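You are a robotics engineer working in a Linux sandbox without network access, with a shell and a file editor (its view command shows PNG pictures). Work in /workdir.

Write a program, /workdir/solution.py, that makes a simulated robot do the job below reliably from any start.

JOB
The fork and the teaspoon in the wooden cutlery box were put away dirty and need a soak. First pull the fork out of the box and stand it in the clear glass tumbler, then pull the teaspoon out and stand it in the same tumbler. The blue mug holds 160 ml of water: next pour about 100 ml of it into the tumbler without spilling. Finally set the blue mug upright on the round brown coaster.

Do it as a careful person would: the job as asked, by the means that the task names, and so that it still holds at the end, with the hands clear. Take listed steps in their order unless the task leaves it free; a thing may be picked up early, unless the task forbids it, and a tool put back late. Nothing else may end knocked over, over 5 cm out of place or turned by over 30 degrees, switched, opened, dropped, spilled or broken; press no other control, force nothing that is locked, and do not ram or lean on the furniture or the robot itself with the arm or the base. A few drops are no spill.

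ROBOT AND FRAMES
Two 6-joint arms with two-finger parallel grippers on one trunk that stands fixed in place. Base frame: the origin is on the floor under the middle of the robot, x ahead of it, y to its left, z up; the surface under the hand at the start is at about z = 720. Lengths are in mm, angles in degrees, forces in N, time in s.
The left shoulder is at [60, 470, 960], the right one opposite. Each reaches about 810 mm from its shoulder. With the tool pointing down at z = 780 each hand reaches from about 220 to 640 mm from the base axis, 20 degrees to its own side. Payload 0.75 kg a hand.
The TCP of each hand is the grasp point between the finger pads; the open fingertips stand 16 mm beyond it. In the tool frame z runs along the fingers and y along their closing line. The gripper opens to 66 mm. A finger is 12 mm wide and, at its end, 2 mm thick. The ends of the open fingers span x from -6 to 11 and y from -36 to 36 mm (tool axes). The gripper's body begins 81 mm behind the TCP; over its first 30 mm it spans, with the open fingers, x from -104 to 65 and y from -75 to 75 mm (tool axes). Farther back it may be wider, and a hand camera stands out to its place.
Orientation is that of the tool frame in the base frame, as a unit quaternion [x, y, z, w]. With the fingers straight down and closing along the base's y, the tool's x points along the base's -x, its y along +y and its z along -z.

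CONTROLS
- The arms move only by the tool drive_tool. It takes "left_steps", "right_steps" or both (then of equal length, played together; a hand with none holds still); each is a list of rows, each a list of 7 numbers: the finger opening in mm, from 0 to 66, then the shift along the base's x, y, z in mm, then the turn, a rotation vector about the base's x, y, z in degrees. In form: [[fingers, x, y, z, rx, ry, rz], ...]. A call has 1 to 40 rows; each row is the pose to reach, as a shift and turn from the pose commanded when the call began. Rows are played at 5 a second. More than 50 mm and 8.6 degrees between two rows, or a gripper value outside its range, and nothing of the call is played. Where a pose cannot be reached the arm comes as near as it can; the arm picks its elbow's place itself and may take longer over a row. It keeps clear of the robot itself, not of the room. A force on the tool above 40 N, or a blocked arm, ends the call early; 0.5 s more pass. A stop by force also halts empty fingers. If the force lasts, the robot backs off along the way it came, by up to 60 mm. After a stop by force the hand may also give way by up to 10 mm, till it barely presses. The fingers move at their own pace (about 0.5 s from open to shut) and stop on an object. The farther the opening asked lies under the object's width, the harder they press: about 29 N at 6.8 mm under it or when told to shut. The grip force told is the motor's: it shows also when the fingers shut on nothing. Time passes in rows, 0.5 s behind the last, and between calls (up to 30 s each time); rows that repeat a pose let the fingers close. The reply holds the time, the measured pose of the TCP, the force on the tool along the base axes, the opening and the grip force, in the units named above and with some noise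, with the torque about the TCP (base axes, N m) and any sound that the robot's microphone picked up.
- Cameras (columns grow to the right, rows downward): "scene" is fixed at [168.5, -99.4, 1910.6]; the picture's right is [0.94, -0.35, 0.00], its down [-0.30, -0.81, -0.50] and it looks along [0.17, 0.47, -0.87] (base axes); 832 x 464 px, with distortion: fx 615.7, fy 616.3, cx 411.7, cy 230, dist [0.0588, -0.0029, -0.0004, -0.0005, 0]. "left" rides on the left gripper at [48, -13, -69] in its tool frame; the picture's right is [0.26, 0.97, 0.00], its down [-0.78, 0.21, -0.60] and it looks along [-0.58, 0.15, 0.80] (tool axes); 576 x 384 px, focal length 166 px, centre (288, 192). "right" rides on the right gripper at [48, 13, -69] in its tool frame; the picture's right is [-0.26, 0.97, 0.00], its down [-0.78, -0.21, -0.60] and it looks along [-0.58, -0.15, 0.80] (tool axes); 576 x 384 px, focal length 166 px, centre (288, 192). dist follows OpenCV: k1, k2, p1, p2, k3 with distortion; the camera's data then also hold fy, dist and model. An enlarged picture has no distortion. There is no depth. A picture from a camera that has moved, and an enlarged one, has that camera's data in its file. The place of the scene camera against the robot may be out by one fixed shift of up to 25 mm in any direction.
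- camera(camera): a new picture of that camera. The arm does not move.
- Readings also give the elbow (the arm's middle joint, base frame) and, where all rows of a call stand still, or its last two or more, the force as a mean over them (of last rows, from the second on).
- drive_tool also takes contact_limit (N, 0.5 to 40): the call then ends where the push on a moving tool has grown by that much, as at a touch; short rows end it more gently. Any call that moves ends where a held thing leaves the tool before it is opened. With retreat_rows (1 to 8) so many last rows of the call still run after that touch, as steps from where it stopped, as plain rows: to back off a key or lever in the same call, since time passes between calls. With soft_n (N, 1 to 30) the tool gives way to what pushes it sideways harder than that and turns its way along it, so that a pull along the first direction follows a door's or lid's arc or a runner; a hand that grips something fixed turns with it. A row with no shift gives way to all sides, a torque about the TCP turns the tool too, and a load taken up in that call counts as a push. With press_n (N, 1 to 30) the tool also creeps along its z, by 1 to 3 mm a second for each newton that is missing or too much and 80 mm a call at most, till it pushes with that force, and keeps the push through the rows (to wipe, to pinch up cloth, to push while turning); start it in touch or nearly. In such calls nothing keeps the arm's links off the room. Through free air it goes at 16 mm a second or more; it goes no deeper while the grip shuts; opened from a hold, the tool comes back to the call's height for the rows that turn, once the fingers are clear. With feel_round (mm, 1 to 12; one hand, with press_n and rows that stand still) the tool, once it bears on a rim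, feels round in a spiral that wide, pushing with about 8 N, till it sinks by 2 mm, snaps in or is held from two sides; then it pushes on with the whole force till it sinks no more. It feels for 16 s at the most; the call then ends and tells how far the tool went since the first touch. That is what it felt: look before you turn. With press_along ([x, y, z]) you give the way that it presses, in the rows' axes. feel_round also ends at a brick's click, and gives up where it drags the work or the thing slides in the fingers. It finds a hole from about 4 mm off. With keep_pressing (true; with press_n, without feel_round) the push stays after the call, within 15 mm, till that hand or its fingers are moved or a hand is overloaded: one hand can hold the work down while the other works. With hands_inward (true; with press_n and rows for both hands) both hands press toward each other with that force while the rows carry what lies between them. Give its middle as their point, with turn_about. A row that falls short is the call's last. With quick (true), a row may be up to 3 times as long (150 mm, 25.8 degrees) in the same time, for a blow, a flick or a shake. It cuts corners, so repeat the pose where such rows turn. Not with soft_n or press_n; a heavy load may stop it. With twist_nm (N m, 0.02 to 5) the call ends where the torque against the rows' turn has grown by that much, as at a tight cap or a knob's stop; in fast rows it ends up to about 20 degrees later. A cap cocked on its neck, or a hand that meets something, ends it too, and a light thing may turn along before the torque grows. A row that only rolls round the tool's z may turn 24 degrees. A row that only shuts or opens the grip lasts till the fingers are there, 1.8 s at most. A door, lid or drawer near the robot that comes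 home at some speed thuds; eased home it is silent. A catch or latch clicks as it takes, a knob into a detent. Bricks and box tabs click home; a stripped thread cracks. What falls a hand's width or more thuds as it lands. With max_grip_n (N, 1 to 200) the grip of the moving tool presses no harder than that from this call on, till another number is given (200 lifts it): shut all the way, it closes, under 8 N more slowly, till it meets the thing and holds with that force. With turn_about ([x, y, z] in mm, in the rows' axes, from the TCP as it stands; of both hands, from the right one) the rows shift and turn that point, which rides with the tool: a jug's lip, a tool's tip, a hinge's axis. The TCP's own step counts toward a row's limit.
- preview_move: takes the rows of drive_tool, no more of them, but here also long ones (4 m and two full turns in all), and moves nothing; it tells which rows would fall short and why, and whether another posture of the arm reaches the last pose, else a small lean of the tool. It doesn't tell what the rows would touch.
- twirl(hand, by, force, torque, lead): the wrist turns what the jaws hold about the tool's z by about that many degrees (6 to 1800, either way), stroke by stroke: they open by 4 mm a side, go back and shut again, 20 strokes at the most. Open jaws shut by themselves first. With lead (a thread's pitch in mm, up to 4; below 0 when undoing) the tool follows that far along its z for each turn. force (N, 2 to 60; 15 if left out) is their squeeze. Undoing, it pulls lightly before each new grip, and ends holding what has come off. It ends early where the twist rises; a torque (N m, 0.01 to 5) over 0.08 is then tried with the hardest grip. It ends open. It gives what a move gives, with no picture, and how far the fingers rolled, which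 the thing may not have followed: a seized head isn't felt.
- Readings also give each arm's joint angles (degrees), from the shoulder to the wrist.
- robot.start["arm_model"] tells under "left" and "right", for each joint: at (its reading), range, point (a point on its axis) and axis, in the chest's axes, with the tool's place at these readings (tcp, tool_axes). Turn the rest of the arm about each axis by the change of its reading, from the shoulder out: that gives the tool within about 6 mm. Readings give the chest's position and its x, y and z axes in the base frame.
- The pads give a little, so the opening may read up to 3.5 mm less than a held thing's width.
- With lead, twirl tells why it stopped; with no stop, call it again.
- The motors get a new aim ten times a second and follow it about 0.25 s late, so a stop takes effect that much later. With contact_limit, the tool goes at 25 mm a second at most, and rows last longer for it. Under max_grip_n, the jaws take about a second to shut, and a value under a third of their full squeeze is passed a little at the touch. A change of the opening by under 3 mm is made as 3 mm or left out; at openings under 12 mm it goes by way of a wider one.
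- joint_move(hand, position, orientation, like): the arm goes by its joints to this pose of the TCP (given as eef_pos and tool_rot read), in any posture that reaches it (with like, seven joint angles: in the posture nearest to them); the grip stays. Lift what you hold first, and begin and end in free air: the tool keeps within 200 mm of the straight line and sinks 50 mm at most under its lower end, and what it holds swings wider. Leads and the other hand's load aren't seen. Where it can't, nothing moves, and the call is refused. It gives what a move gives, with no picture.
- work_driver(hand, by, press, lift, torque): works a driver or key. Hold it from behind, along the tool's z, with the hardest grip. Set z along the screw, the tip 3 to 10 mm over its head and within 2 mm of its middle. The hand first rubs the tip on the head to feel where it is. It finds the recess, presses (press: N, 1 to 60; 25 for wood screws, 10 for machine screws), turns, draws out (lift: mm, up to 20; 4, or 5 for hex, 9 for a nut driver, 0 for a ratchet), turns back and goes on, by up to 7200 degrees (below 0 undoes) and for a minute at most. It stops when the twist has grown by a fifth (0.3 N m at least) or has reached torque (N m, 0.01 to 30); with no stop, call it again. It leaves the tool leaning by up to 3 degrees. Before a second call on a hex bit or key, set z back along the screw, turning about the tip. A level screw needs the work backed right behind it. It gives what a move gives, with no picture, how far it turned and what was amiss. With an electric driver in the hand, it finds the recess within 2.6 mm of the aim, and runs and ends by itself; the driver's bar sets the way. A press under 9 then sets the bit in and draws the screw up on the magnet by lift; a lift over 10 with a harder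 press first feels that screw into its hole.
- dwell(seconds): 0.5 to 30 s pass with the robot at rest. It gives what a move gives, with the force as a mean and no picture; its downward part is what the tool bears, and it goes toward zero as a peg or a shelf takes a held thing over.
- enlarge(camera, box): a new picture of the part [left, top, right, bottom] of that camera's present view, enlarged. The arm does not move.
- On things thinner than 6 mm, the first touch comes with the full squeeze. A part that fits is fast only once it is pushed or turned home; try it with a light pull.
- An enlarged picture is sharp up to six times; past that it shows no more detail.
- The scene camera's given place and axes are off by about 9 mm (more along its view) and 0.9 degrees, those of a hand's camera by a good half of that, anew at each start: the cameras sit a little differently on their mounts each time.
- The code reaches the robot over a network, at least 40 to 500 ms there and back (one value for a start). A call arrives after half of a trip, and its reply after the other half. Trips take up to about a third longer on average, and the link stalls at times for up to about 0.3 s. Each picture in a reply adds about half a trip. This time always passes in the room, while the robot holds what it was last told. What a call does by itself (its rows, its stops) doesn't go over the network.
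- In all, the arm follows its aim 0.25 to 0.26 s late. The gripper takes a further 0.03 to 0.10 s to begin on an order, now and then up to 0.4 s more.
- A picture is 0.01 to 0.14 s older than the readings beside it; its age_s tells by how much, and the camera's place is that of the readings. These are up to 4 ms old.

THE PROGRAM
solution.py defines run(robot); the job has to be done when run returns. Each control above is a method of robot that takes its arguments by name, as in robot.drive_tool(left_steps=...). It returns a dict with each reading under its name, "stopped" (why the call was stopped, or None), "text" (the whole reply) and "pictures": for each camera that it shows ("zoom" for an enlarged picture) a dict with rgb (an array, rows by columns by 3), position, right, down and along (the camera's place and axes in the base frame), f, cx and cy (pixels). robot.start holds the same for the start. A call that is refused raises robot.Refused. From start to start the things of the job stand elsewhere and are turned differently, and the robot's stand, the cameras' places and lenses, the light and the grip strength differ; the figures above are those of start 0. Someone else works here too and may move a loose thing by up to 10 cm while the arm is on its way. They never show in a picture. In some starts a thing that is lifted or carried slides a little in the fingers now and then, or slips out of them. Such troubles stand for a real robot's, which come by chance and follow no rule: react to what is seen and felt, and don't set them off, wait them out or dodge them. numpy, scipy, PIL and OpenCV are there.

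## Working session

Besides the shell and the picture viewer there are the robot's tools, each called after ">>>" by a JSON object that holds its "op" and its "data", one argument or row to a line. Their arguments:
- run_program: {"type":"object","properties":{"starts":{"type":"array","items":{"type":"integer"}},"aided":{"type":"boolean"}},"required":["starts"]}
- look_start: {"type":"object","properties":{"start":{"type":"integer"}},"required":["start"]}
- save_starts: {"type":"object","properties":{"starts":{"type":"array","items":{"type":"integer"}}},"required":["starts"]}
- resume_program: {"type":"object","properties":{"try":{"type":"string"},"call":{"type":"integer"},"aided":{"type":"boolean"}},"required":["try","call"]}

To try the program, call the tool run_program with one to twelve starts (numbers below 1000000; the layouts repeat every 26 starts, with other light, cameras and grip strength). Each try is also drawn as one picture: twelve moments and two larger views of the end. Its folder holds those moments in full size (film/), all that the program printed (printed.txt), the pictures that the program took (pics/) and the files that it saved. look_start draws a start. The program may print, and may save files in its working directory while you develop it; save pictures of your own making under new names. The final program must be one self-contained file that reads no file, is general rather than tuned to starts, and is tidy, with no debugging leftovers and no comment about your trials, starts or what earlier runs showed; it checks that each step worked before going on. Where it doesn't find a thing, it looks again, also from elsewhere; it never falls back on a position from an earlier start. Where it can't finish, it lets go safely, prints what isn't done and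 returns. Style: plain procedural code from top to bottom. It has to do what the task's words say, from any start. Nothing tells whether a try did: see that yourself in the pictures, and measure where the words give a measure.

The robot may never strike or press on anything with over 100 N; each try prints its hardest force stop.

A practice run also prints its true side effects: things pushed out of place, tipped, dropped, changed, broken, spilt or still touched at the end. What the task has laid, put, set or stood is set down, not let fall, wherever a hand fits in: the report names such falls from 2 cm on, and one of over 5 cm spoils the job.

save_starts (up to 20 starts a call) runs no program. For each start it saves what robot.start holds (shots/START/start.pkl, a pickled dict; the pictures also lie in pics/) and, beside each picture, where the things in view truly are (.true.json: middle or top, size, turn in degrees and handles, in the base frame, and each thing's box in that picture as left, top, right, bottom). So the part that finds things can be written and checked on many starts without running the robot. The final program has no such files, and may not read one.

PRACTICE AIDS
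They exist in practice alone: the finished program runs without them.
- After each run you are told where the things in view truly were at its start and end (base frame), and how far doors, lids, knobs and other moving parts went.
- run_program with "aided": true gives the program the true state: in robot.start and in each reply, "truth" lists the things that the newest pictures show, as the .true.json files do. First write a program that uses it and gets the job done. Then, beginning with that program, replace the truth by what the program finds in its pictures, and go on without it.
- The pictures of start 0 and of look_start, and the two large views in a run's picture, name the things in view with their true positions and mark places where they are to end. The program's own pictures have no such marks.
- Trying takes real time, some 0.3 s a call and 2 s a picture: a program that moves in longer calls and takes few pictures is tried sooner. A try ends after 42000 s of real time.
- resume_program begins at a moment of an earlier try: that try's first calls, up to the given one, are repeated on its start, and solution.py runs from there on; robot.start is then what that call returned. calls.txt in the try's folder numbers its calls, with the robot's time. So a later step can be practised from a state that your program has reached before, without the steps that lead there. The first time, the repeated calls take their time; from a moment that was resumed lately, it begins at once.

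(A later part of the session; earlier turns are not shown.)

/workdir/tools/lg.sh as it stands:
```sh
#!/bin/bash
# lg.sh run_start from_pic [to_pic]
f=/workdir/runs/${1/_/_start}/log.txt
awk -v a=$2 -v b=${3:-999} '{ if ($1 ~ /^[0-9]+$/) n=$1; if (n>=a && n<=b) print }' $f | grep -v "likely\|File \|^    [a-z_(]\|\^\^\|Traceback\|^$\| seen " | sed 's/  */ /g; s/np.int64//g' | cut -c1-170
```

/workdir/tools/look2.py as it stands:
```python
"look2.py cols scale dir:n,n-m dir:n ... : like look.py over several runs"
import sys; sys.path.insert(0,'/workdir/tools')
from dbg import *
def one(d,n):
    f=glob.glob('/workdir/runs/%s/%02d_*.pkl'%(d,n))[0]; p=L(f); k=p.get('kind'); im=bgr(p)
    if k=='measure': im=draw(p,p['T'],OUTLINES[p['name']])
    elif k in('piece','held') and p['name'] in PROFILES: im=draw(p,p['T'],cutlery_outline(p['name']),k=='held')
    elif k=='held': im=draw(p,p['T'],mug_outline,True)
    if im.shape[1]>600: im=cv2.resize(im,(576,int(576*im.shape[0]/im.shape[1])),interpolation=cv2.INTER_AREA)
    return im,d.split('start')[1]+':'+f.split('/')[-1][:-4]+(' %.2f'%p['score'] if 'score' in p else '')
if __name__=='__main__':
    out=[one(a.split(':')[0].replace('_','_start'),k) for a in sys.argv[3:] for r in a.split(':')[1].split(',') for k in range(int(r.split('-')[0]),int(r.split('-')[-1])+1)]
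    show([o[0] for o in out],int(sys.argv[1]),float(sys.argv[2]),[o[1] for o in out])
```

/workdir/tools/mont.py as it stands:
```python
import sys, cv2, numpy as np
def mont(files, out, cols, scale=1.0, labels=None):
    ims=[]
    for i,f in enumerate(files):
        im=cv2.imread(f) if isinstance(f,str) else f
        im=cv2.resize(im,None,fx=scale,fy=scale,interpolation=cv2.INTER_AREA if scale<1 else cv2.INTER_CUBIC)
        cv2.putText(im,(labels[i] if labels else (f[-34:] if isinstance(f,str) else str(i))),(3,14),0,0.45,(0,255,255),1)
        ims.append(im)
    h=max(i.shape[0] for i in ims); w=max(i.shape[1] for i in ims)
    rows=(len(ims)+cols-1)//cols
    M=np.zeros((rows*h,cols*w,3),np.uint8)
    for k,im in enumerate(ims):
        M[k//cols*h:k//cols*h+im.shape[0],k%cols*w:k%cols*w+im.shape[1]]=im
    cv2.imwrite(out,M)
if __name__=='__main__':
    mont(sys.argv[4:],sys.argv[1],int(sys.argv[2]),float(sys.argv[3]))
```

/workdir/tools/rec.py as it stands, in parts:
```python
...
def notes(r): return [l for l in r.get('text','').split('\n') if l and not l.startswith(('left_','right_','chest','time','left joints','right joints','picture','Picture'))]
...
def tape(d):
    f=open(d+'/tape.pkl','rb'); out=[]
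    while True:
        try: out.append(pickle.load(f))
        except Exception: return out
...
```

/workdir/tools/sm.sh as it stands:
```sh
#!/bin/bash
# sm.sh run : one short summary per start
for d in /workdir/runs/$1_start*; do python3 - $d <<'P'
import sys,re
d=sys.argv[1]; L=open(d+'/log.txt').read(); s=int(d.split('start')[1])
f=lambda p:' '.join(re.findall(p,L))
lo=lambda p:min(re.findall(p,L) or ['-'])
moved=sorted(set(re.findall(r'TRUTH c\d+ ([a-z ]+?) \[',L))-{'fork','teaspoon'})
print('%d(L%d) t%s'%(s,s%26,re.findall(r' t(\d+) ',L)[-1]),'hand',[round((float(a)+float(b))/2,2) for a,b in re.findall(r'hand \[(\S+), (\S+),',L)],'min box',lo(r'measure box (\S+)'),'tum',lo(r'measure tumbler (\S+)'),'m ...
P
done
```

>>> {"op": "run_program", "data": {
  "starts": [105,128,107,98,112,129,118,109,104,88,90,95]
}}

```text
start 105: the program ran to its end; ended at 511 s after 276 calls; force stops 0; side effects: none; picture: runs/039_start105/film.png
truly, at the start (base frame, mm): fork middle [577.0, -63.0, 804.0], turned 90.0 degrees; tumbler middle [265.0, -172.0, 766.0], turned 53.0 degrees; teaspoon middle [624.0, -77.0, 784.0], turned -92.0 degrees; mug middle [295.0, 115.0, 767.0], turned -154.0 degrees; coaster middle [451.0, -13.0, 723.0], turned -137.0 degrees; kettle lid middle [345.0, -415.0, 935.0], turned to -0.0 degrees (shut 0.0, open 82.0); lid middle [432.0, 234.0, 873.0], turned -80.0 degrees; coffee jar middle [432.0, 234.0, 801.0], turned -80.0 degrees; kettle middle [322.0, -428.0, 835.0], turned -150.0 degrees; lid middle [462.0, 374.0, 930.0], turned -90.0 degrees; sugar bowl lid middle [577.0, 193.0, 796.0], turned -70.0 degrees; kettle base middle [348.0, -413.0, 730.0], turned -90.0 degrees; cutlery box middle [600.0, -87.0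, 767.0], turned -90.0 degrees; sugar bowl middle [577.0, 193.0, 752.0], turned -70.0 degrees; water bottle middle [462.0, 374.0, 826.0], turned -90.0 degrees; mug middle [282.0, 346.0, 767.0], turned -90.0 degrees
truly, at the end (base frame, mm): fork middle [235.0, -175.0, 809.0], turned -167.0 degrees; tumbler middle [265.0, -172.0, 766.0], turned 53.0 degrees; teaspoon middle [282.0, -166.0, 787.0], turned -127.0 degrees; mug middle [447.0, 3.0, 773.0], turned 92.0 degrees; coaster middle [452.0, -12.0, 723.0], turned -137.0 degrees; kettle lid middle [345.0, -415.0, 935.0], turned to -0.0 degrees (shut 0.0, open 82.0); lid middle [462.0, 374.0, 930.0], turned -90.0 degrees; kettle middle [322.0, -428.0, 835.0], turned -150.0 degrees; lid middle [432.0, 234.0, 873.0], turned -80.0 degrees; water bottle middle [462.0, 374.0, 826.0], turned -90.0 degrees; mug middle [282.0, 346.0, 767.0], turned -90.0 degrees; kettle base middle [348.0, -413.0, 730.0], turned -90.0 degrees; lid middle [587.0, 353.0, 827.0], turned -85.0 degrees; coffee jar middle [432.0, 234.0, 801.0], turned -80.0 degrees
truly, parts that move: kettle lid turns from 0 (shut) to 82 (open) degrees: -0 at the start, -0 to -0 on the way, -0 at the end; kettle switch turns from 0 (shut) to 14 (open) degrees: -0 at the start, -0 to -0 on the way, -0 at the end
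The job is done: about 107 ml were poured.

start 128: the program ran to its end; ended at 569 s after 288 calls; force stops 0; side effects: none; picture: runs/039_start128/film.png
truly, at the start (base frame, mm): fork middle [609.0, -156.0, 804.0], turned 90.0 degrees; tumbler middle [339.0, -121.0, 766.0], turned 136.0 degrees; teaspoon middle [656.0, -170.0, 784.0], turned -92.0 degrees; mug middle [269.0, 114.0, 767.0], turned -86.0 degrees; coaster middle [479.0, 24.0, 723.0], turned 177.0 degrees; lid middle [463.0, 140.0, 873.0], turned -80.0 degrees; kettle lid middle [378.0, -316.0, 935.0], turned to -0.0 degrees (shut 0.0, open 82.0); lid middle [493.0, 280.0, 930.0], turned -90.0 degrees; coffee jar middle [463.0, 140.0, 801.0], turned -80.0 degrees; mug middle [313.0, 253.0, 767.0], turned -90.0 degrees; water bottle middle [493.0, 280.0, 826.0], turned -90.0 degrees; kettle middle [355.0, -328.0, 835.0], turned -150.0 degrees; sugar bowl lid middle [608.0, 100.0, 796.0], turned -70.0 degrees; lid middle [618.0, 260.0, 827.0], turned -85.0 degrees; sugar bowl middle [608.0, 100.0, 752.0], turned -70.0 degrees; kettle base middle [381.0, -314.0, 730.0], turned -90.0 degrees
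truly, at the end (base frame, mm): fork middle [315.0, -139.0, 809.0], turned -151.0 degrees; tumbler middle [339.0, -121.0, 766.0], turned 136.0 degrees; teaspoon middle [349.0, -112.0, 788.0], turned -157.0 degrees; mug middle [468.0, 39.0, 773.0], turned 127.0 degrees; coaster middle [479.0, 25.0, 723.0], turned 177.0 degrees; kettle lid middle [378.0, -316.0, 935.0], turned to -0.0 degrees (shut 0.0, open 82.0); lid middle [493.0, 280.0, 930.0], turned -90.0 degrees; kettle middle [355.0, -328.0, 835.0], turned -150.0 degrees; mug middle [313.0, 253.0, 767.0], turned -90.0 degrees; water bottle middle [493.0, 280.0, 826.0], turned -90.0 degrees; kettle base middle [381.0, -314.0, 730.0], turned -90.0 degrees; lid middle [463.0, 140.0, 873.0], turned -80.0 degrees
truly, parts that move: kettle lid turns from 0 (shut) to 82 (open) degrees: -0 at the start, -0 to -0 on the way, -0 at the end; kettle switch turns from 0 (shut) to 14 (open) degrees: -0 at the start, -0 to -0 on the way, -0 at the end
The job is done: about 101 ml were poured.

start 107: the program ran to its end; ended at 459 s after 246 calls; force stops 0; side effects: none; picture: runs/039_start107/film.png
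truly, at the start (base frame, mm): fork middle [623.0, -145.0, 804.0], turned 89.0 degrees; tumbler middle [276.0, -129.0, 766.0], turned 14.0 degrees; teaspoon middle [670.0, -159.0, 784.0], turned -92.0 degrees; mug middle [352.0, 88.0, 767.0], turned -93.0 degrees; coaster middle [416.0, -98.0, 723.0], turned -16.0 degrees; kettle lid middle [390.0, -317.0, 935.0], turned to -0.0 degrees (shut 0.0, open 82.0); lid middle [481.0, 153.0, 873.0], turned -81.0 degrees; coffee jar middle [481.0, 153.0, 801.0], turned -81.0 degrees; kettle middle [366.0, -329.0, 835.0], turned -151.0 degrees; lid middle [513.0, 293.0, 930.0], turned -91.0 degrees; mug middle [333.0, 268.0, 767.0], turned -91.0 degrees; water bottle middle [513.0, 293.0, 826.0], turned -91.0 degrees; sugar bowl lid middle [626.0, 111.0, 796.0], turned -71.0 degrees; kettle base middle [392.0, -314.0, 730.0], turned -91.0 degrees; sugar bowl middle [626.0, 111.0, 752.0], turned -71.0 degrees; lid middle [638.0, 271.0, 827.0], turned -86.0 degrees
truly, at the end (base frame, mm): fork middle [245.0, -127.0, 810.0], turned -166.0 degrees; tumbler middle [276.0, -129.0, 766.0], turned 14.0 degrees; teaspoon middle [271.0, -117.0, 788.0], turned -66.0 degrees; mug middle [434.0, -89.0, 773.0], turned 26.0 degrees; coaster middle [417.0, -98.0, 723.0], turned -16.0 degrees; kettle lid middle [390.0, -317.0, 935.0], turned to -0.0 degrees (shut 0.0, open 82.0); lid middle [513.0, 293.0, 930.0], turned -91.0 degrees; kettle middle [366.0, -329.0, 835.0], turned -151.0 degrees; mug middle [333.0, 268.0, 767.0], turned -91.0 degrees; water bottle middle [513.0, 293.0, 826.0], turned -91.0 degrees; kettle base middle [392.0, -314.0, 730.0], turned -91.0 degrees; lid middle [481.0, 153.0, 873.0], turned -81.0 degrees
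truly, parts that move: kettle lid turns from 0 (shut) to 82 (open) degrees: -0 at the start, -0 to -0 on the way, -0 at the end; kettle switch turns from 0 (shut) to 14 (open) degrees: -0 at the start, -0 to -0 on the way, -0 at the end
The job is done: about 113 ml were poured.

start 98: the program ran to its end; ended at 381 s after 194 calls; force stops 0; side effects: none; picture: runs/039_start98/film.png
truly, at the start (base frame, mm): fork middle [589.0, -177.0, 804.0], turned 88.0 degrees; tumbler middle [414.0, -244.0, 766.0], turned 5.0 degrees; teaspoon middle [636.0, -192.0, 784.0], turned -94.0 degrees; mug middle [277.0, -26.0, 767.0], turned -74.0 degrees; coaster middle [447.0, -37.0, 723.0], turned -140.0 degrees; lid middle [454.0, 124.0, 873.0], turned -82.0 degrees; coffee jar middle [454.0, 124.0, 801.0], turned -82.0 degrees; kettle lid middle [349.0, -439.0, 935.0], turned to -0.0 degrees (shut 0.0, open 82.0); lid middle [489.0, 263.0, 930.0], turned -92.0 degrees; sugar bowl lid middle [598.0, 79.0, 796.0], turned -72.0 degrees; water bottle middle [489.0, 263.0, 826.0], turned -92.0 degrees; mug middle [308.0, 242.0, 767.0], turned -92.0 degrees; sugar bowl middle [598.0, 79.0, 752.0], turned -72.0 degrees; kettle middle [326.0, -450.0, 835.0], turned -152.0 degrees; lid middle [613.0, 239.0, 827.0], turned -87.0 degrees; cutlery box middle [612.0, -202.0, 767.0], turned -92.0 degrees
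truly, at the end (base frame, mm): fork middle [382.0, -246.0, 811.0], turned 163.0 degrees; tumbler middle [414.0, -244.0, 766.0], turned 5.0 degrees; teaspoon middle [418.0, -227.0, 789.0], turned -121.0 degrees; mug middle [453.0, -54.0, 773.0], turned -71.0 degrees; coaster middle [448.0, -37.0, 723.0], turned -139.0 degrees; kettle lid middle [349.0, -439.0, 935.0], turned to -0.0 degrees (shut 0.0, open 82.0); kettle middle [326.0, -450.0, 835.0], turned -152.0 degrees; lid middle [489.0, 263.0, 930.0], turned -92.0 degrees; kettle base middle [352.0, -436.0, 730.0], turned -92.0 degrees; mug middle [308.0, 242.0, 767.0], turned -92.0 degrees; water bottle middle [489.0, 263.0, 826.0], turned -92.0 degrees
truly, parts that move: kettle lid turns from 0 (shut) to 82 (open) degrees: -0 at the start, -0 to -0 on the way, -0 at the end; kettle switch turns from 0 (shut) to 14 (open) degrees: -0 at the start, -0 to -0 on the way, -0 at the end
The job is done: about 104 ml were poured.

start 112: the program ran to its end; ended at 335 s after 193 calls; force stops 0; side effects: none; picture: runs/039_start112/film.png
truly, at the start (base frame, mm): fork middle [572.0, -134.0, 804.0], turned 85.0 degrees; tumbler middle [451.0, -161.0, 766.0], turned 78.0 degrees; teaspoon middle [617.0, -152.0, 784.0], turned -97.0 degrees; mug middle [276.0, -6.0, 767.0], turned -66.0 degrees; coaster middle [429.0, -10.0, 723.0], turned 136.0 degrees; kettle lid middle [310.0, -451.0, 935.0], turned to -0.0 degrees (shut 0.0, open 82.0); lid middle [454.0, 174.0, 873.0], turned -85.0 degrees; kettle middle [286.0, -463.0, 835.0], turned -153.0 degrees; coffee jar middle [454.0, 174.0, 801.0], turned -85.0 degrees; lid middle [496.0, 311.0, 930.0], turned -95.0 degrees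; kettle base middle [314.0, -446.0, 730.0], turned -95.0 degrees; mug middle [315.0, 300.0, 767.0], turned -95.0 degrees; sugar bowl lid middle [594.0, 121.0, 796.0], turned -75.0 degrees; water bottle middle [496.0, 311.0, 826.0], turned -95.0 degrees
truly, at the end (base frame, mm): fork middle [437.0, -187.0, 808.0], turned -122.0 degrees; tumbler middle [451.0, -161.0, 766.0], turned 78.0 degrees; teaspoon middle [469.0, -155.0, 789.0], turned 156.0 degrees; mug middle [446.0, -18.0, 773.0], turned -16.0 degrees; coaster middle [428.0, -10.0, 723.0], turned 136.0 degrees; kettle lid middle [310.0, -451.0, 935.0], turned to -0.0 degrees (shut 0.0, open 82.0); lid middle [496.0, 311.0, 930.0], turned -95.0 degrees; kettle middle [286.0, -463.0, 835.0], turned -153.0 degrees; mug middle [315.0, 300.0, 767.0], turned -95.0 degrees; kettle base middle [314.0, -446.0, 730.0], turned -95.0 degrees; water bottle middle [496.0, 311.0, 826.0], turned -95.0 degrees; lid middle [454.0, 174.0, 873.0], turned -85.0 degrees
truly, parts that move: kettle lid turns from 0 (shut) to 82 (open) degrees: -0 at the start, -0 to -0 on the way, -0 at the end; kettle switch turns from 0 (shut) to 14 (open) degrees: -0 at the start, -0 to -0 on the way, -0 at the end
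The job is done: about 99 ml were poured.

start 129: the program ran to its end; ended at 338 s after 193 calls; force stops 0; side effects: none; picture: runs/039_start129/film.png
truly, at the start (base frame, mm): fork middle [571.0, -155.0, 804.0], turned 93.0 degrees; tumbler middle [432.0, -152.0, 766.0], turned 2.0 degrees; teaspoon middle [619.0, -166.0, 784.0], turned -89.0 degrees; mug middle [314.0, -74.0, 767.0], turned 105.0 degrees; coaster middle [430.0, -45.0, 723.0], turned -87.0 degrees; lid middle [411.0, 134.0, 873.0], turned -77.0 degrees; kettle lid middle [352.0, -396.0, 935.0], turned to -0.0 degrees (shut 0.0, open 82.0); coffee jar middle [411.0, 134.0, 801.0], turned -77.0 degrees; lid middle [435.0, 275.0, 930.0], turned -87.0 degrees; mug middle [256.0, 239.0, 767.0], turned -87.0 degrees; water bottle middle [435.0, 275.0, 826.0], turned -87.0 degrees; sugar bowl lid middle [558.0, 101.0, 796.0], turned -67.0 degrees; kettle middle [329.0, -409.0, 835.0], turned -147.0 degrees; sugar bowl middle [558.0, 101.0, 752.0], turned -67.0 degrees; lid middle [560.0, 262.0, 827.0], turned -82.0 degrees; tea tin middle [560.0, 262.0, 776.0], turned -82.0 degrees
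truly, at the end (base frame, mm): fork middle [427.0, -182.0, 809.0], turned -111.0 degrees; tumbler middle [432.0, -152.0, 766.0], turned 2.0 degrees; teaspoon middle [447.0, -148.0, 787.0], turned 173.0 degrees; mug middle [430.0, -28.0, 773.0], turned 90.0 degrees; coaster middle [430.0, -45.0, 723.0], turned -87.0 degrees; kettle lid middle [352.0, -396.0, 935.0], turned to -0.0 degrees (shut 0.0, open 82.0); lid middle [435.0, 275.0, 930.0], turned -87.0 degrees; kettle middle [329.0, -409.0, 835.0], turned -147.0 degrees; water bottle middle [435.0, 275.0, 826.0], turned -87.0 degrees; kettle base middle [355.0, -393.0, 730.0], turned -87.0 degrees; mug middle [256.0, 239.0, 767.0], turned -87.0 degrees; lid middle [411.0, 134.0, 873.0], turned -77.0 degrees
truly, parts that move: kettle lid turns from 0 (shut) to 82 (open) degrees: -0 at the start, -0 to -0 on the way, -0 at the end; kettle switch turns from 0 (shut) to 14 (open) degrees: -0 at the start, -0 to -0 on the way, -0 at the end
The job is done: about 100 ml were poured.

start 118: the program ran to its end; ended at 493 s after 239 calls; force stops 0; side effects: none; picture: runs/039_start118/film.png
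truly, at the start (base frame, mm): fork middle [584.0, -160.0, 804.0], turned 92.0 degrees; tumbler middle [326.0, -133.0, 766.0], turned -153.0 degrees; teaspoon middle [631.0, -172.0, 784.0], turned -90.0 degrees; mug middle [243.0, 78.0, 767.0], turned -111.0 degrees; coaster middle [472.0, -159.0, 723.0], turned -55.0 degrees; lid middle [428.0, 132.0, 873.0], turned -78.0 degrees; kettle lid middle [361.0, -400.0, 935.0], turned to -0.0 degrees (shut 0.0, open 82.0); coffee jar middle [428.0, 132.0, 801.0], turned -78.0 degrees; lid middle [453.0, 273.0, 930.0], turned -88.0 degrees; mug middle [274.0, 239.0, 767.0], turned -88.0 degrees; water bottle middle [453.0, 273.0, 826.0], turned -88.0 degrees; sugar bowl lid middle [574.0, 97.0, 796.0], turned -68.0 degrees; kettle middle [338.0, -413.0, 835.0], turned -148.0 degrees; sugar bowl middle [574.0, 97.0, 752.0], turned -68.0 degrees; lid middle [579.0, 257.0, 827.0], turned -83.0 degrees
truly, at the end (base frame, mm): fork middle [305.0, -153.0, 809.0], turned -143.0 degrees; tumbler middle [326.0, -133.0, 766.0], turned -153.0 degrees; teaspoon middle [335.0, -121.0, 788.0], turned -156.0 degrees; mug middle [482.0, -174.0, 773.0], turned -58.0 degrees; coaster middle [473.0, -158.0, 723.0], turned -55.0 degrees; kettle lid middle [361.0, -400.0, 935.0], turned to -0.0 degrees (shut 0.0, open 82.0); lid middle [453.0, 273.0, 930.0], turned -88.0 degrees; kettle middle [338.0, -413.0, 835.0], turned -148.0 degrees; water bottle middle [453.0, 273.0, 826.0], turned -88.0 degrees; kettle base middle [364.0, -398.0, 730.0], turned -88.0 degrees; mug middle [274.0, 239.0, 767.0], turned -88.0 degrees; lid middle [428.0, 132.0, 873.0], turned -78.0 degrees
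truly, parts that move: kettle lid turns from 0 (shut) to 82 (open) degrees: -0 at the start, -0 to -0 on the way, -0 at the end; kettle switch turns from 0 (shut) to 14 (open) degrees: -0 at the start, -0 to -0 on the way, -0 at the end
The job is done: about 100 ml were poured.

start 109: the program ran to its end; ended at 493 s after 250 calls; force stops 0; side effects: none; picture: runs/039_start109/film.png
truly, at the start (base frame, mm): fork middle [602.0, -111.0, 804.0], turned 96.0 degrees; tumbler middle [303.0, -107.0, 766.0], turned -179.0 degrees; teaspoon middle [651.0, -120.0, 784.0], turned -86.0 degrees; mug middle [258.0, 127.0, 767.0], turned -164.0 degrees; coaster middle [413.0, -35.0, 723.0], turned 107.0 degrees; kettle lid middle [396.0, -364.0, 935.0], turned to -0.0 degrees (shut 0.0, open 82.0); lid middle [427.0, 169.0, 873.0], turned -74.0 degrees; coffee jar middle [427.0, 169.0, 801.0], turned -74.0 degrees; kettle middle [374.0, -379.0, 835.0], turned -144.0 degrees; lid middle [443.0, 311.0, 930.0], turned -84.0 degrees; kettle base middle [399.0, -362.0, 730.0], turned -84.0 degrees; sugar bowl lid middle [576.0, 144.0, 796.0], turned -64.0 degrees; water bottle middle [443.0, 311.0, 826.0], turned -84.0 degrees; mug middle [267.0, 265.0, 767.0], turned -84.0 degrees; cutlery box middle [628.0, -132.0, 767.0], turned -84.0 degrees; sugar bowl middle [576.0, 144.0, 752.0], turned -64.0 degrees
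truly, at the end (base frame, mm): fork middle [295.0, -136.0, 809.0], turned -116.0 degrees; tumbler middle [303.0, -107.0, 766.0], turned -179.0 degrees; teaspoon middle [304.0, -91.0, 788.0], turned -124.0 degrees; mug middle [421.0, -50.0, 773.0], turned -62.0 degrees; coaster middle [413.0, -35.0, 723.0], turned 107.0 degrees; kettle lid middle [396.0, -364.0, 935.0], turned to -0.0 degrees (shut 0.0, open 82.0); lid middle [443.0, 311.0, 930.0], turned -84.0 degrees; kettle middle [374.0, -379.0, 835.0], turned -144.0 degrees; kettle switch middle [313.0, -424.0, 757.0], turned to -0.0 degrees (shut 0.0, open 14.0); water bottle middle [443.0, 311.0, 826.0], turned -84.0 degrees; lid middle [427.0, 169.0, 873.0], turned -74.0 degrees; mug middle [267.0, 265.0, 767.0], turned -84.0 degrees; kettle base middle [399.0, -362.0, 730.0], turned -84.0 degrees; lid middle [570.0, 304.0, 827.0], turned -79.0 degrees
truly, parts that move: kettle lid turns from 0 (shut) to 82 (open) degrees: -0 at the start, -0 to -0 on the way, -0 at the end; kettle switch turns from 0 (shut) to 14 (open) degrees: -0 at the start, -0 to -0 on the way, -0 at the end
Trying again: there is no free way for the arm.
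The job is done: about 99 ml were poured.

start 104: the program ran to its end; ended at 400 s after 217 calls; force stops 0; side effects: none; picture: runs/039_start104/film.png
truly, at the start (base frame, mm): fork middle [621.0, 496.0, 804.0], turned 96.0 degrees; tumbler middle [307.0, 390.0, 766.0], turned -58.0 degrees; teaspoon middle [669.0, 487.0, 784.0], turned -86.0 degrees; mug middle [272.0, 622.0, 767.0], turned 57.0 degrees; coaster middle [447.0, 511.0, 723.0], turned 102.0 degrees; kettle lid middle [416.0, 215.0, 935.0], turned to -0.0 degrees (shut 0.0, open 82.0); silver pickup picture middle [454.0, -413.0, 720.0], its own corners [[326.0, -317.0, 720.0], [327.0, -512.0, 720.0], [582.0, -510.0, 720.0], [581.0, -315.0, 720.0]], 100% lying open; purple brochure page middle [475.0, -423.0, 720.0], its own corners [[336.0, -530.0, 720.0], [625.0, -516.0, 720.0], [615.0, -316.0, 720.0], [326.0, -331.0, 721.0]], 100% lying open; black pickup picture middle [487.0, -427.0, 721.0], its own corners [[349.0, -546.0, 720.0], [644.0, -518.0, 720.0], [625.0, -309.0, 720.0], [329.0, -337.0, 721.0]], 100% lying open; kettle middle [394.0, 200.0, 835.0], turned -145.0 degrees; kettle base middle [418.0, 217.0, 730.0], turned -85.0 degrees; large picture frame middle [475.0, -737.0, 727.0], turned 98.0 degrees; grey frame glass middle [475.0, -737.0, 727.0], turned 98.0 degrees; spotted backing board middle [475.0, -737.0, 724.0], turned 98.0 degrees
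truly, at the end (base frame, mm): fork middle [337.0, 384.0, 809.0], turned -20.0 degrees; tumbler middle [307.0, 390.0, 766.0], turned -58.0 degrees; teaspoon middle [317.0, 399.0, 787.0], turned -135.0 degrees; mug middle [461.0, 522.0, 773.0], turned 32.0 degrees; coaster middle [446.0, 510.0, 723.0], turned 102.0 degrees; kettle lid middle [416.0, 215.0, 935.0], turned to -0.0 degrees (shut 0.0, open 82.0); lid middle [448.0, 777.0, 873.0], turned -75.0 degrees; kettle middle [394.0, 200.0, 835.0], turned -145.0 degrees; silver pickup picture middle [454.0, -413.0, 720.0], its own corners [[326.0, -317.0, 720.0], [327.0, -512.0, 720.0], [582.0, -510.0, 720.0], [581.0, -315.0, 720.0]], 100% lying open
truly, parts that move: kettle lid turns from 0 (shut) to 82 (open) degrees: -0 at the start, -0 to -0 on the way, -0 at the end; kettle switch turns from 0 (shut) to 14 (open) degrees: -0 at the start, -0 to -0 on the way, -0 at the end
The job is done: about 97 ml were poured.

start 88: the program ran to its end; ended at 399 s after 198 calls; force stops 0; side effects: none; picture: runs/039_start88/film.png
truly, at the start (base frame, mm): fork middle [607.0, -203.0, 804.0], turned 96.0 degrees; tumbler middle [317.0, -188.0, 766.0], turned 103.0 degrees; teaspoon middle [655.0, -211.0, 784.0], turned -85.0 degrees; mug middle [316.0, 29.0, 767.0], turned 105.0 degrees; coaster middle [493.0, -166.0, 723.0], turned -6.0 degrees; lid middle [431.0, 76.0, 873.0], turned -74.0 degrees; lid middle [445.0, 219.0, 930.0], turned -84.0 degrees; kettle lid middle [402.0, -451.0, 935.0], turned to -0.0 degrees (shut 0.0, open 82.0); coffee jar middle [431.0, 76.0, 801.0], turned -74.0 degrees; mug middle [269.0, 172.0, 767.0], turned -84.0 degrees; water bottle middle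 [445.0, 219.0, 826.0], turned -84.0 degrees; kettle middle [380.0, -466.0, 835.0], turned -144.0 degrees; sugar bowl lid middle [579.0, 52.0, 796.0], turned -64.0 degrees; lid middle [572.0, 212.0, 827.0], turned -79.0 degrees; sugar bowl middle [579.0, 52.0, 752.0], turned -64.0 degrees; tea tin middle [572.0, 212.0, 776.0], turned -79.0 degrees
truly, at the end (base frame, mm): fork middle [310.0, -218.0, 809.0], turned -94.0 degrees; tumbler middle [317.0, -188.0, 766.0], turned 103.0 degrees; teaspoon middle [311.0, -175.0, 788.0], turned -45.0 degrees; mug middle [504.0, -151.0, 773.0], turned 60.0 degrees; coaster middle [493.0, -166.0, 723.0], turned -6.0 degrees; kettle lid middle [402.0, -451.0, 935.0], turned to -0.0 degrees (shut 0.0, open 82.0); kettle middle [380.0, -466.0, 835.0], turned -144.0 degrees; lid middle [445.0, 219.0, 930.0], turned -84.0 degrees; kettle base middle [404.0, -448.0, 730.0], turned -84.0 degrees; water bottle middle [445.0, 219.0, 826.0], turned -84.0 degrees
truly, parts that move: kettle lid turns from 0 (shut) to 82 (open) degrees: -0 at the start, -0 to -0 on the way, -0 at the end; kettle switch turns from 0 (shut) to 14 (open) degrees: -0 at the start, -0 to -0 on the way, -0 at the end
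The job is done: about 109 ml were poured.

start 90: the program ran to its end; ended at 377 s after 186 calls; force stops 0; side effects: none; picture: runs/039_start90/film.png
truly, at the start (base frame, mm): fork middle [587.0, -267.0, 804.0], turned 89.0 degrees; tumbler middle [329.0, -229.0, 766.0], turned 102.0 degrees; teaspoon middle [633.0, -282.0, 784.0], turned -93.0 degrees; mug middle [268.0, -56.0, 767.0], turned -98.0 degrees; coaster middle [430.0, -89.0, 723.0], turned -106.0 degrees; kettle lid middle [352.0, -411.0, 935.0], turned to -0.0 degrees (shut 0.0, open 82.0); lid middle [448.0, 33.0, 873.0], turned -81.0 degrees; lid middle [481.0, 172.0, 930.0], turned -91.0 degrees; coffee jar middle [448.0, 33.0, 801.0], turned -81.0 degrees; mug middle [301.0, 148.0, 767.0], turned -91.0 degrees; kettle middle [329.0, -423.0, 835.0], turned -151.0 degrees; water bottle middle [481.0, 172.0, 826.0], turned -91.0 degrees; sugar bowl lid middle [592.0, -11.0, 796.0], turned -71.0 degrees; lid middle [606.0, 149.0, 827.0], turned -86.0 degrees; kettle base middle [355.0, -409.0, 730.0], turned -91.0 degrees; sugar bowl middle [592.0, -11.0, 752.0], turned -71.0 degrees
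truly, at the end (base frame, mm): fork middle [323.0, -259.0, 809.0], turned -90.0 degrees; tumbler middle [329.0, -229.0, 766.0], turned 102.0 degrees; teaspoon middle [320.0, -218.0, 788.0], turned -30.0 degrees; mug middle [446.0, -81.0, 773.0], turned 30.0 degrees; coaster middle [430.0, -88.0, 723.0], turned -106.0 degrees; kettle lid middle [352.0, -411.0, 935.0], turned to -0.0 degrees (shut 0.0, open 82.0); kettle middle [329.0, -423.0, 835.0], turned -151.0 degrees; lid middle [481.0, 172.0, 930.0], turned -91.0 degrees; kettle base middle [355.0, -409.0, 730.0], turned -91.0 degrees
truly, parts that move: kettle lid turns from 0 (shut) to 82 (open) degrees: -0 at the start, -0 to -0 on the way, -0 at the end; kettle switch turns from 0 (shut) to 14 (open) degrees: -0 at the start, -0 to -0 on the way, -0 at the end
The job is done: about 103 ml were poured.

start 95: the program ran to its end; ended at 389 s after 212 calls; force stops 0; side effects: spoon was dropped, not set down; picture: runs/039_start95/film.png
truly, at the start (base frame, mm): fork middle [587.0, -173.0, 804.0], turned 89.0 degrees; tumbler middle [234.0, -227.0, 766.0], turned 61.0 degrees; teaspoon middle [633.0, -188.0, 784.0], turned -93.0 degrees; mug middle [283.0, 47.0, 767.0], turned -177.0 degrees; coaster middle [459.0, -63.0, 723.0], turned 52.0 degrees; kettle lid middle [350.0, -432.0, 935.0], turned to -0.0 degrees (shut 0.0, open 82.0); lid middle [448.0, 126.0, 873.0], turned -81.0 degrees; kettle middle [326.0, -444.0, 835.0], turned -151.0 degrees; lid middle [481.0, 265.0, 930.0], turned -91.0 degrees; coffee jar middle [448.0, 126.0, 801.0], turned -81.0 degrees; kettle base middle [352.0, -430.0, 730.0], turned -91.0 degrees; mug middle [301.0, 242.0, 767.0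], turned -91.0 degrees; water bottle middle [481.0, 265.0, 826.0], turned -91.0 degrees; cutlery box middle [609.0, -198.0, 767.0], turned -91.0 degrees; sugar bowl lid middle [592.0, 83.0, 796.0], turned -71.0 degrees
truly, at the end (base frame, mm): fork middle [215.0, -249.0, 809.0], turned -135.0 degrees; tumbler middle [234.0, -227.0, 766.0], turned 61.0 degrees; teaspoon middle [381.0, -89.0, 727.0], turned -108.0 degrees; mug middle [448.0, -74.0, 773.0], turned -141.0 degrees; coaster middle [460.0, -64.0, 723.0], turned 52.0 degrees; kettle lid middle [350.0, -432.0, 935.0], turned to -0.0 degrees (shut 0.0, open 82.0); kettle middle [326.0, -444.0, 835.0], turned -151.0 degrees; lid middle [481.0, 265.0, 930.0], turned -91.0 degrees; kettle base middle [352.0, -430.0, 730.0], turned -91.0 degrees; water bottle middle [481.0, 265.0, 826.0], turned -91.0 degrees; mug middle [301.0, 242.0, 767.0], turned -91.0 degrees
truly, parts that move: kettle lid turns from 0 (shut) to 82 (open) degrees: -0 at the start, -0 to -0 on the way, -0 at the end; kettle switch turns from 0 (shut) to 14 (open) degrees: -0 at the start, -0 to -0 on the way, -0 at the end
The job is done: about 105 ml were poured.
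```

```bash
cd /workdir; bash tools/sm.sh 039; bash tools/lg.sh 039_95 27 52
```

```text
104(L0) t394 hand [0.14, 0.63] min box 0.63 tum 0.53 mug 0.61 coa 0.63 hf 0.50 ht 0.52 hm 0.58 pf 0.46 pt 0.30 | slant 10 ml 164 157 156 61 68 poured 103 off 2 moved [] stops 0 retries 0
105(L1) t505 hand [0.55] min box 0.65 tum 0.36 mug 0.68 coa 0.75 hf 0.65 ht 0.63 hm 0.65 pf 0.49 pt 0.31 | slant 0 10 20 ml 169 164 164 164 156 157 48 54 53 52 57 poured 109 off 5 moved [] stops 0 retries 0
107(L3) t452 hand [0.69] min box 0.63 tum 0.24 mug 0.63 coa 0.72 hf 0.70 ht 0.76 hm 0.53 pf 0.49 pt 0.36 | slant 0 10 ml 160 160 159 163 161 164 45 51 poured 81 118 off 0 moved [] stops 0 retries 0
109(L5) t483 hand [0.51] min box 0.58 tum 0.19 mug 0.06 coa 0.73 hf 0.65 ht 0.73 hm 0.59 pf 0.56 pt 0.27 | slant 0 10 ml 167 165 164 158 159 159 52 59 poured 100 off 2 moved [] stops 0 retries 1
112(L8) t327 hand [0.87] min box 0.60 tum 0.55 mug 0.75 coa 0.72 hf 0.67 ht 0.72 hm 0.57 pf 0.42 pt 0.35 | slant 10 ml 163 164 158 65 poured 107 off 2 moved [] stops 0 retries 0
118(L14) t484 hand [0.65] min box 0.66 tum 0.47 mug 0.66 coa 0.68 hf 0.61 ht 0.69 hm 0.48 pf 0.42 pt 0.27 | slant 0 0 ml 174 171 161 162 160 158 56 62 poured 101 off 1 moved [] stops 0 retries 0
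128(L24) t562 hand [0.72] min box 0.59 tum 0.50 mug 0.62 coa 0.67 hf 0.68 ht 0.75 hm 0.46 pf 0.39 pt 0.16 | slant 0 0 28 ml 164 164 167 166 170 172 90 49 49 64 66 poured 91 off 1 moved [] stops 0 retries 0
129(L25) t331 hand [0.48] min box 0.68 tum 0.52 mug 0.76 coa 0.72 hf 0.69 ht 0.67 hm 0.47 pf 0.53 pt 0.34 | slant 0 ml 161 159 158 138 61 poured 100 off 0 moved [] stops 0 retries 0
88(L10) t392 hand [0.82] min box 0.65 tum 0.35 mug 0.68 coa 0.73 hf 0.50 ht 0.64 hm 0.66 pf 0.49 pt 0.32 | slant 10 ml 163 154 157 166 54 poured 101 off 2 moved [] stops 0 retries 0
90(L12) t368 hand [0.77] min box 0.60 tum 0.51 mug 0.75 coa 0.74 hf 0.67 ht 0.48 hm 0.53 pf 0.48 pt 0.34 | slant 0 ml 163 154 154 56 60 poured 106 off 0 moved [] stops 0 retries 0
95(L17) t384 hand [0.78] min box 0.67 tum 0.59 mug 0.84 coa 0.73 hf 0.70 ht 0.15 hm 0.68 pf 0.18 pt 0.18 | slant 10 ml 161 161 161 54 55 poured 106 off 1 moved [] stops 0 retries 0
98(L20) t374 hand [0.72] min box 0.59 tum 0.45 mug 0.76 coa 0.62 hf 0.60 ht 0.58 hm 0.57 pf 0.43 pt 0.32 | slant 0 ml 162 159 158 48 57 poured 107 off 0 moved [] stops 0 retries 0
 27 c94 t169 measure box 0.78 [ 610. -205.2 721.2] moved [-3. 2.1 0.9] [ 0.4 0.3 -0.9] [-0.3 -0.1 -2.2 1.5 0.1 -0.3]
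 28 c97 t176 measure box 0.74 [ 610. -205.8 722.1] moved [-0.5 0.1 0.9] [ 0.1 0.2 -0.2] [-0.3 -0.1 -2.2 1.5 0.1 -0.3]
 29 c97 t176 grasp teaspoon [ 38.1 50.4 69.5 -64.4 35. 51.2] steep 32.0
 29 c99 t177 piece teaspoon 0.57 [ 636.3 -158.8 832.9] moved [ 0.2 1.1 -0.1] [-1.2 0.5 3.4] 
 30 c103 t185 slid [-2. -0.2 -3.1]
 30 c105 t189 lifted 0.0 22.3 [2.4 1.1 6. ]
 30 c107 t191 held teaspoon 0.71 [ 3.1 -1. 2.6] moved [ 0.1 -0.3 1.4] [-2.1 -2.8 -2. ] 
 31 c107 t191 plan stand the teaspoon 95.0
 31 c110 t199 measure tumbler 0.64 [ 233.2 -231. 719.6] moved [ 0.5 -0.6 -1.9] [-0.2 -0.2 -0. ] 
 32 c110 t199 plan stand the teaspoon 96.0
 32 c113 t206 held teaspoon 0.15 [6.8 1. 3. ] moved [-1.8 -0. -3.9] [-15.1 3. -2.1] 
 33 c113 t206 stand teaspoon [ 78.2 14.9 127.2 -53.6 53. 100.9]
 33 c116 t213 slid [-0.3 -1.1 -0.2]
 33 c116 t213 snap down [ 256.7 -185.8 851.3] w 0.0
 33 c118 t214 held teaspoon 0.18 [ 1.7 -1. 3.1] moved [1.3 0.6 0.7] [15. -2.7 1. ] 
 34 c120 t216 measure tumbler 0.78 [ 232.1 -230.1 723.7] moved [-0.9 0.6 4.1] [-0.1 -0.3 0. ] 
 35 c126 t226 measure tumbler 0.77 [ 233.5 -229.5 721.3] moved [ 2. 0.4 -2.4] [ 0.2 -0.8 0. ] 
 36 c131 t234 measure tumbler 0.75 [ 230.8 -228.9 721.9] moved [-1.4 0.8 0.6] [0.7 0.9 0. ] 
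 37 c133 t236 piece fork 0.33 [ 172.4 -295.7 866.9] moved [0. 0. 0.] [0. 0. 0.] 
 38 c133 t236 piece fork 0.68 [ 170.9 -293. 867.2] moved [ 3. -0.8 0.2] [ 0.1 -0.8 -3. ] 
 39 c133 t236 piece teaspoon 0.34 [ 232.2 -281.3 835.1] moved [0. 0. 0.] [0. 0. 0.] 
 40 c133 t236 piece teaspoon 0.22 [ 250.3 -291. 830.7] moved [-19.8 -6.5 2.7] [ 6.7 -10.9 13. ] 
 41 c136 t245 measure tumbler 0.76 [ 233.5 -228.5 720.6] moved [ 1.2 1.6 -1.3] [ 1. -0.5 0. ] 
 42 c141 t253 measure tumbler 0.79 [ 233.8 -230.8 721.9] moved [ 1.1 -0.7 1.4] [-0.3 -0.3 -0. ] 
 43 c143 t254 piece teaspoon 0.28 [ 241.2 -289.4 842.7] moved [0. 0. 0.] [0. 0. 0.] 
 44 c143 t254 piece teaspoon 0.36 [ 241.9 -292.3 844.9] moved [-0.1 3.2 2. ] [3.9 2.6 2.2] 
 45 c146 t260 measure mug 0.88 [302.2 43.5 727.4] moved [-0.2 -0.1 0.3] [ 0.2 0.3 -0. ] 
 46 c146 t260 water 49.25 0.077 tilt 0.0 ml 161 w 66.0
 46 c150 t267 measure mug 0.89 [302.3 43.9 727.8] moved [-0.6 -0.1 0.5] [-0.4 0.2 0. ] 
 47 c153 t272 measure mug 0.84 [302.3 43.9 726.9] moved [-0.5 -0.6 -0.9] [ 0.4 0.2 -0. ] 
 48 c153 t272 grasp mug [ 62.8 45.9 71.4 13. 58.6 104.5] slant 10 clear 55.0
 48 c154 t276 slid [-0.6 0.3 -0.2]
 48 c157 t279 held mug 0.78 [-10. 36.1 63.7] moved [ 0.7 -2.6 -0.3] [-1.1 0.1 1.3] 
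 49 c157 t279 water 49.25 0.048 tilt 1.2 ml 161 w 6.0
 49 c161 t286 held mug 0.77 [-9.3 35.3 64.7] moved [ 1.1 -0.2 -0.9] [ 0.1 -1.3 0.1] 
 50 c161 t286 water 49.25 0.058 tilt 1.7 ml 161 w 5.8
 50 c161 t286 plan pour 38.0
 50 c164 t296 measure tumbler 0.66 [ 231.4 -228.1 723.8] moved [-1.8 2.2 1.9] [0.6 0.1 0. ] 
 51 c164 t296 plan pour 38.0
 51 c167 t301 held mug 0.82 [-9.7 34.5 64.6] moved [ 0.4 0.8 -0. ] [ 0.4 -0.5 -0.3] 
 52 c167 t301 water 49.5 0.072 tilt 31.6 ml 162 w 5.6
 52 c168 t305 pour 170.0 [[67.0, 7.0, 128.0, -52.0, 58.0, 20.0], [82.0, 19.0, 132.0, -71.0, 81.0, 52.0]]
 52 c170 t306 held mug 0.84 [-9.7 34.4 64.4] moved [0. 0.1 0.2] [ 0.2 -0.1 0. ] 
```

```bash
cd /workdir && python3 tools/look2.py 3 0.9 039_95:30,32,33,36,43,44; python3 - <<'E'
import sys; sys.path.insert(0,'tools')
from dbg import *
from rec import notes
t=tape('runs/039_start95')
for i in range(103,124):
    n,k,r=t[i]
    if n=='drive_tool': print(i,r['time_s'],len(k['right_steps']),r['right_grip_width'],r['right_finger_force'],notes(r),[x for x in r if 'heard' in x or 'sound' in x])
E
```

```text
103 185.1 4 42.0 0.0 [] []
104 186.5 3 0.0 21.8 [] []
105 189.9 14 0.0 22.3 [] []
108 198.2 28 0.0 21.9 ['heard: thud'] ['heard']
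111 205.3 23 0.0 21.7 [] []
114 210.0 13 0.0 21.7 [] []
115 212.4 9 0.0 22.2 [] []
116 213.8 4 0.0 22.0 [] []
121 218.0 4 36.4 0.0 [] []
122 220.6 10 36.4 0.0 [] []
123 221.9 2 66.0 0.1 [] []
```

View /workdir/v/a.png

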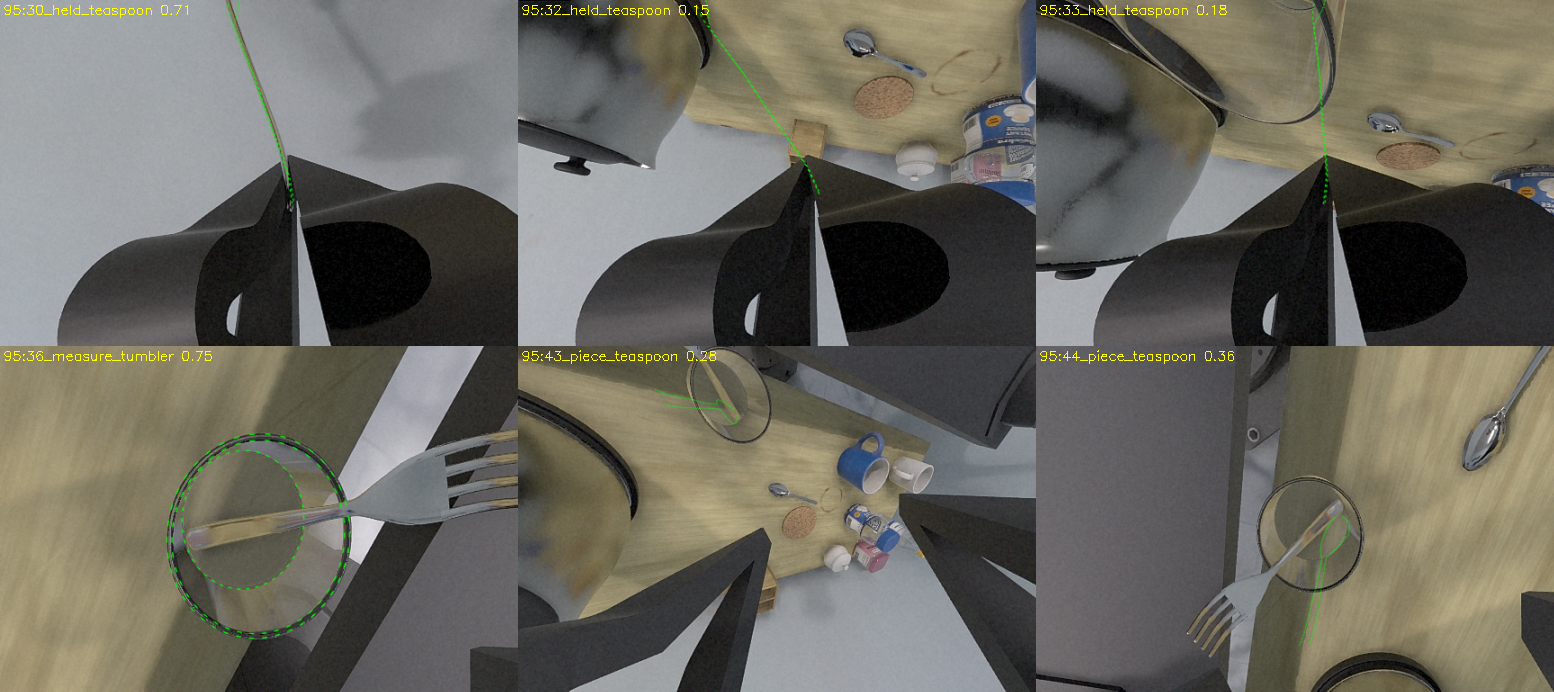

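```bash
cd /workdir; grep -B8 -A8 "retry" runs/039_start109/log.txt | cut -c1-150 | sed 's/  */ /g'; echo; grep -B3 -A3 "measure tumbler 0.[123]" runs/039_start109/log.txt | cut -c1-150| sed 's/  */ /g'; echo 107; grep -A22 "plan pour" runs/039_start107/log.txt | tail -26 | cut -c1-150| sed 's/  */ /g'; echo 128; grep "piece teaspoon" runs/039_start128/log.txt | cut -c1-120
```

```text
 55 c189 t366 measure mug 0.82 [211.2 35.5 723.3] moved [-0.6 -0.4 -0.4] [ 0.3 -0. -0. ] 
 56 c189 t366 grasp mug [68.3 44. 76.2 7. 62.8 53.5] slant 10 clear 12.380276
 56 c191 t372 slid [ 0.8 0.5 -0.5]
 56 c194 t375 held mug 0.71 [-13.5 35.8 64.8] moved [1.7 3.7 0.1] [ 0.8 -0.8 -1.6] 
 57 c194 t375 water 48.75 0.096 tilt 1.1 ml 159 w 6.7
 57 c198 t382 held mug 0.76 [-13. 35.6 65.4] moved [-0.3 -0.5 -0.5] [-0.8 0.2 -0.1] 
 58 c198 t382 water 48.75 0.087 tilt 0.3 ml 159 w 6.7
 58 c198 t382 plan pour 45.0
 58 c198 t382 retry there is no free way for the arm
 58 c199 t386 plan pour 45.0
 58 c202 t395 measure tumbler 0.63 [ 290.5 -100. 724.7] moved [-0.9 2.9 1.3] [ 0.1 -0.5 0. ] 
 59 c202 t395 plan pour 45.0
 59 c203 t400 seen tumbler 0.3
 59 c205 t401 measure tumbler 0.19 [288. -99.7 724.6] moved [-1.6 0.5 -0.1] [-0. -0. 0.] 
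 60 c205 t401 plan pour 45.0
 60 c208 t406 measure tumbler 0.57 [289.4 -99.9 724.7] moved [-0.3 0.3 0. ] [ 0.3 -0.3 -0. ] 
 61 c208 t406 plan pour 45.0

 58 c202 t395 measure tumbler 0.63 [ 290.5 -100. 724.7] moved [-0.9 2.9 1.3] [ 0.1 -0.5 0. ] 
 59 c202 t395 plan pour 45.0
 59 c203 t400 seen tumbler 0.3
 59 c205 t401 measure tumbler 0.19 [288. -99.7 724.6] moved [-1.6 0.5 -0.1] [-0. -0. 0.] 
 60 c205 t401 plan pour 45.0
 60 c208 t406 measure tumbler 0.57 [289.4 -99.9 724.7] moved [-0.3 0.3 0. ] [ 0.3 -0.3 -0. ] 
 61 c208 t406 plan pour 45.0
 61 c209 t410 seen tumbler 0.3
 61 c211 t411 measure tumbler 0.21 [ 287.3 -100.8 724.8] moved [-1.6 -0.5 0.1] [ 0. -0. -0.] 
 62 c213 t413 held mug 0.82 [-12.2 36.5 65.7] moved [-1.2 0.1 -0.2] [-0.1 0.9 0.1] 
 63 c213 t413 water 49.5 0.072 tilt 30.2 ml 162 w 6.6
 63 c214 t417 pour 160.0 [[67.0, 31.0, 90.0, -50.0, 74.0, 8.0], [77.0, 40.0, 91.0, -72.0, 91.0, 29.0]]
107
 58 c200 t378 measure tumbler 0.28 [ 270. -130.5 722. ] moved [ 8.7 -6.7 -0.8] [0.2 0.3 0. ] 
 59 c200 t378 plan pour 33.0
 59 c203 t383 measure tumbler 0.53 [ 260.4 -122.8 722.8] moved [-0.9 1. -0.1] [ 0.4 -0.2 0. ] 
 60 c203 t383 plan pour 33.0
 60 c204 t387 seen tumbler 0.325
 60 c206 t388 measure tumbler 0.24 [ 261.8 -121.6 722.8] moved [ 1.8 1.9 -0. ] [-0. 0. 0.] 
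 61 c208 t389 held mug 0.70 [-8. 36.1 65.5] moved [-1.2 1.2 -0.4] [0.8 0.7 0.4] 
 62 c208 t389 water 48.75 0.075 tilt 30.3 ml 159 w 6.6
 62 c209 t393 pour 160.0 [[69.0, 24.0, 101.0, -49.0, 68.0, 17.0], [80.0, 34.0, 102.0, -70.0, 88.0, 39.0]]
 62 c211 t394 held mug 0.84 [-9.6 37.1 64.6] moved [1.8 0.7 0.6] [ 0.5 -1. -0.5] 
 63 c211 t394 water 47.5 0.028 tilt 43.7 ml 154 w 6.6
 63 c215 t400 held mug 0.77 [-3.2 42.6 61.7] moved [-4.9 6.5 3.7] [5.7 0.1 3.6] 
 64 c215 t400 water 28.25 0.079 tilt 39.0 ml 82 w 5.6
 64 c215 t400 poured 74.54959604459087 {'full': 163.4299145874806, 'poured': 81.15306180384049}
 64 c215 t400 snap poured [ 334.6 -144.7 900.7] w 5.6
 64 c219 t408 held mug 0.70 [-1.8 43.4 61.9] moved [-1.2 1. -0.1] [0.6 0.6 0.4] 
 65 c219 t408 water 15.0 0.052 tilt 43.8 ml 45 w 5.6
 65 c219 t408 poured 76.90546331911081 {'full': 163.4299145874806, 'poured': 118.41814018640112}
 65 c219 t408 snap poured [ 333. -146.1 899.3] w 5.6
 65 c220 t411 plan set the mug down 47.0
 65 c223 t416 measure coaster 0.78 [402.5 -91.6 722.1] moved [-0.2 0.1 0.4] [ 0.1 -0.6 0. ] 
 66 c223 t416 plan set the mug down 47.0
 66 c224 t421 seen coaster 0.3
 66 c226 t422 held mug 0.63 [-2.5 42.1 62.4] moved [ 0.3 -1.4 -0.4] [-1.1 0.1 -0.3] 
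 67 c226 t422 water 18.5 0.040 tilt 0.3 ml 45 w 5.6
 67 c227 t424 slid [ 0.1 0.6 -0.5]
128
 40 c148 t286 piece teaspoon 0.57 [ 662.4 -137.3  832.2] moved [0.2 0.5 0.3] [-1.5 -0.4  1.6] 
 50 c178 t338 piece teaspoon 0.16 [386.3 -91.7 853.4] moved [0. 0. 0.] [0. 0. 0.] 
 51 c178 t338 piece teaspoon 0.37 [390.6 -93.3 853. ] moved [-4.2  1.7 -1. ] [-3.5  3.4 10.1] 
 54 c188 t356 piece teaspoon 0.38 [391.6 -95.9 836.1] moved [0. 0. 0.] [0. 0. 0.] 
 55 c188 t356 piece teaspoon 0.41 [390.7 -97.2 836.8] moved [ 1.4 -0.8  0.3] [2.  0.3 1.7] 
 79 c287 t562 piece teaspoon 0.27 [393.6 -98.3 837. ] moved [0. 0. 0.] [0. 0. 0.] 
 80 c287 t562 piece teaspoon 0.36 [391.8 -96.8 837. ] moved [-2.   0.1 -1. ] [-0.5 -4.4 -1.2] 
```

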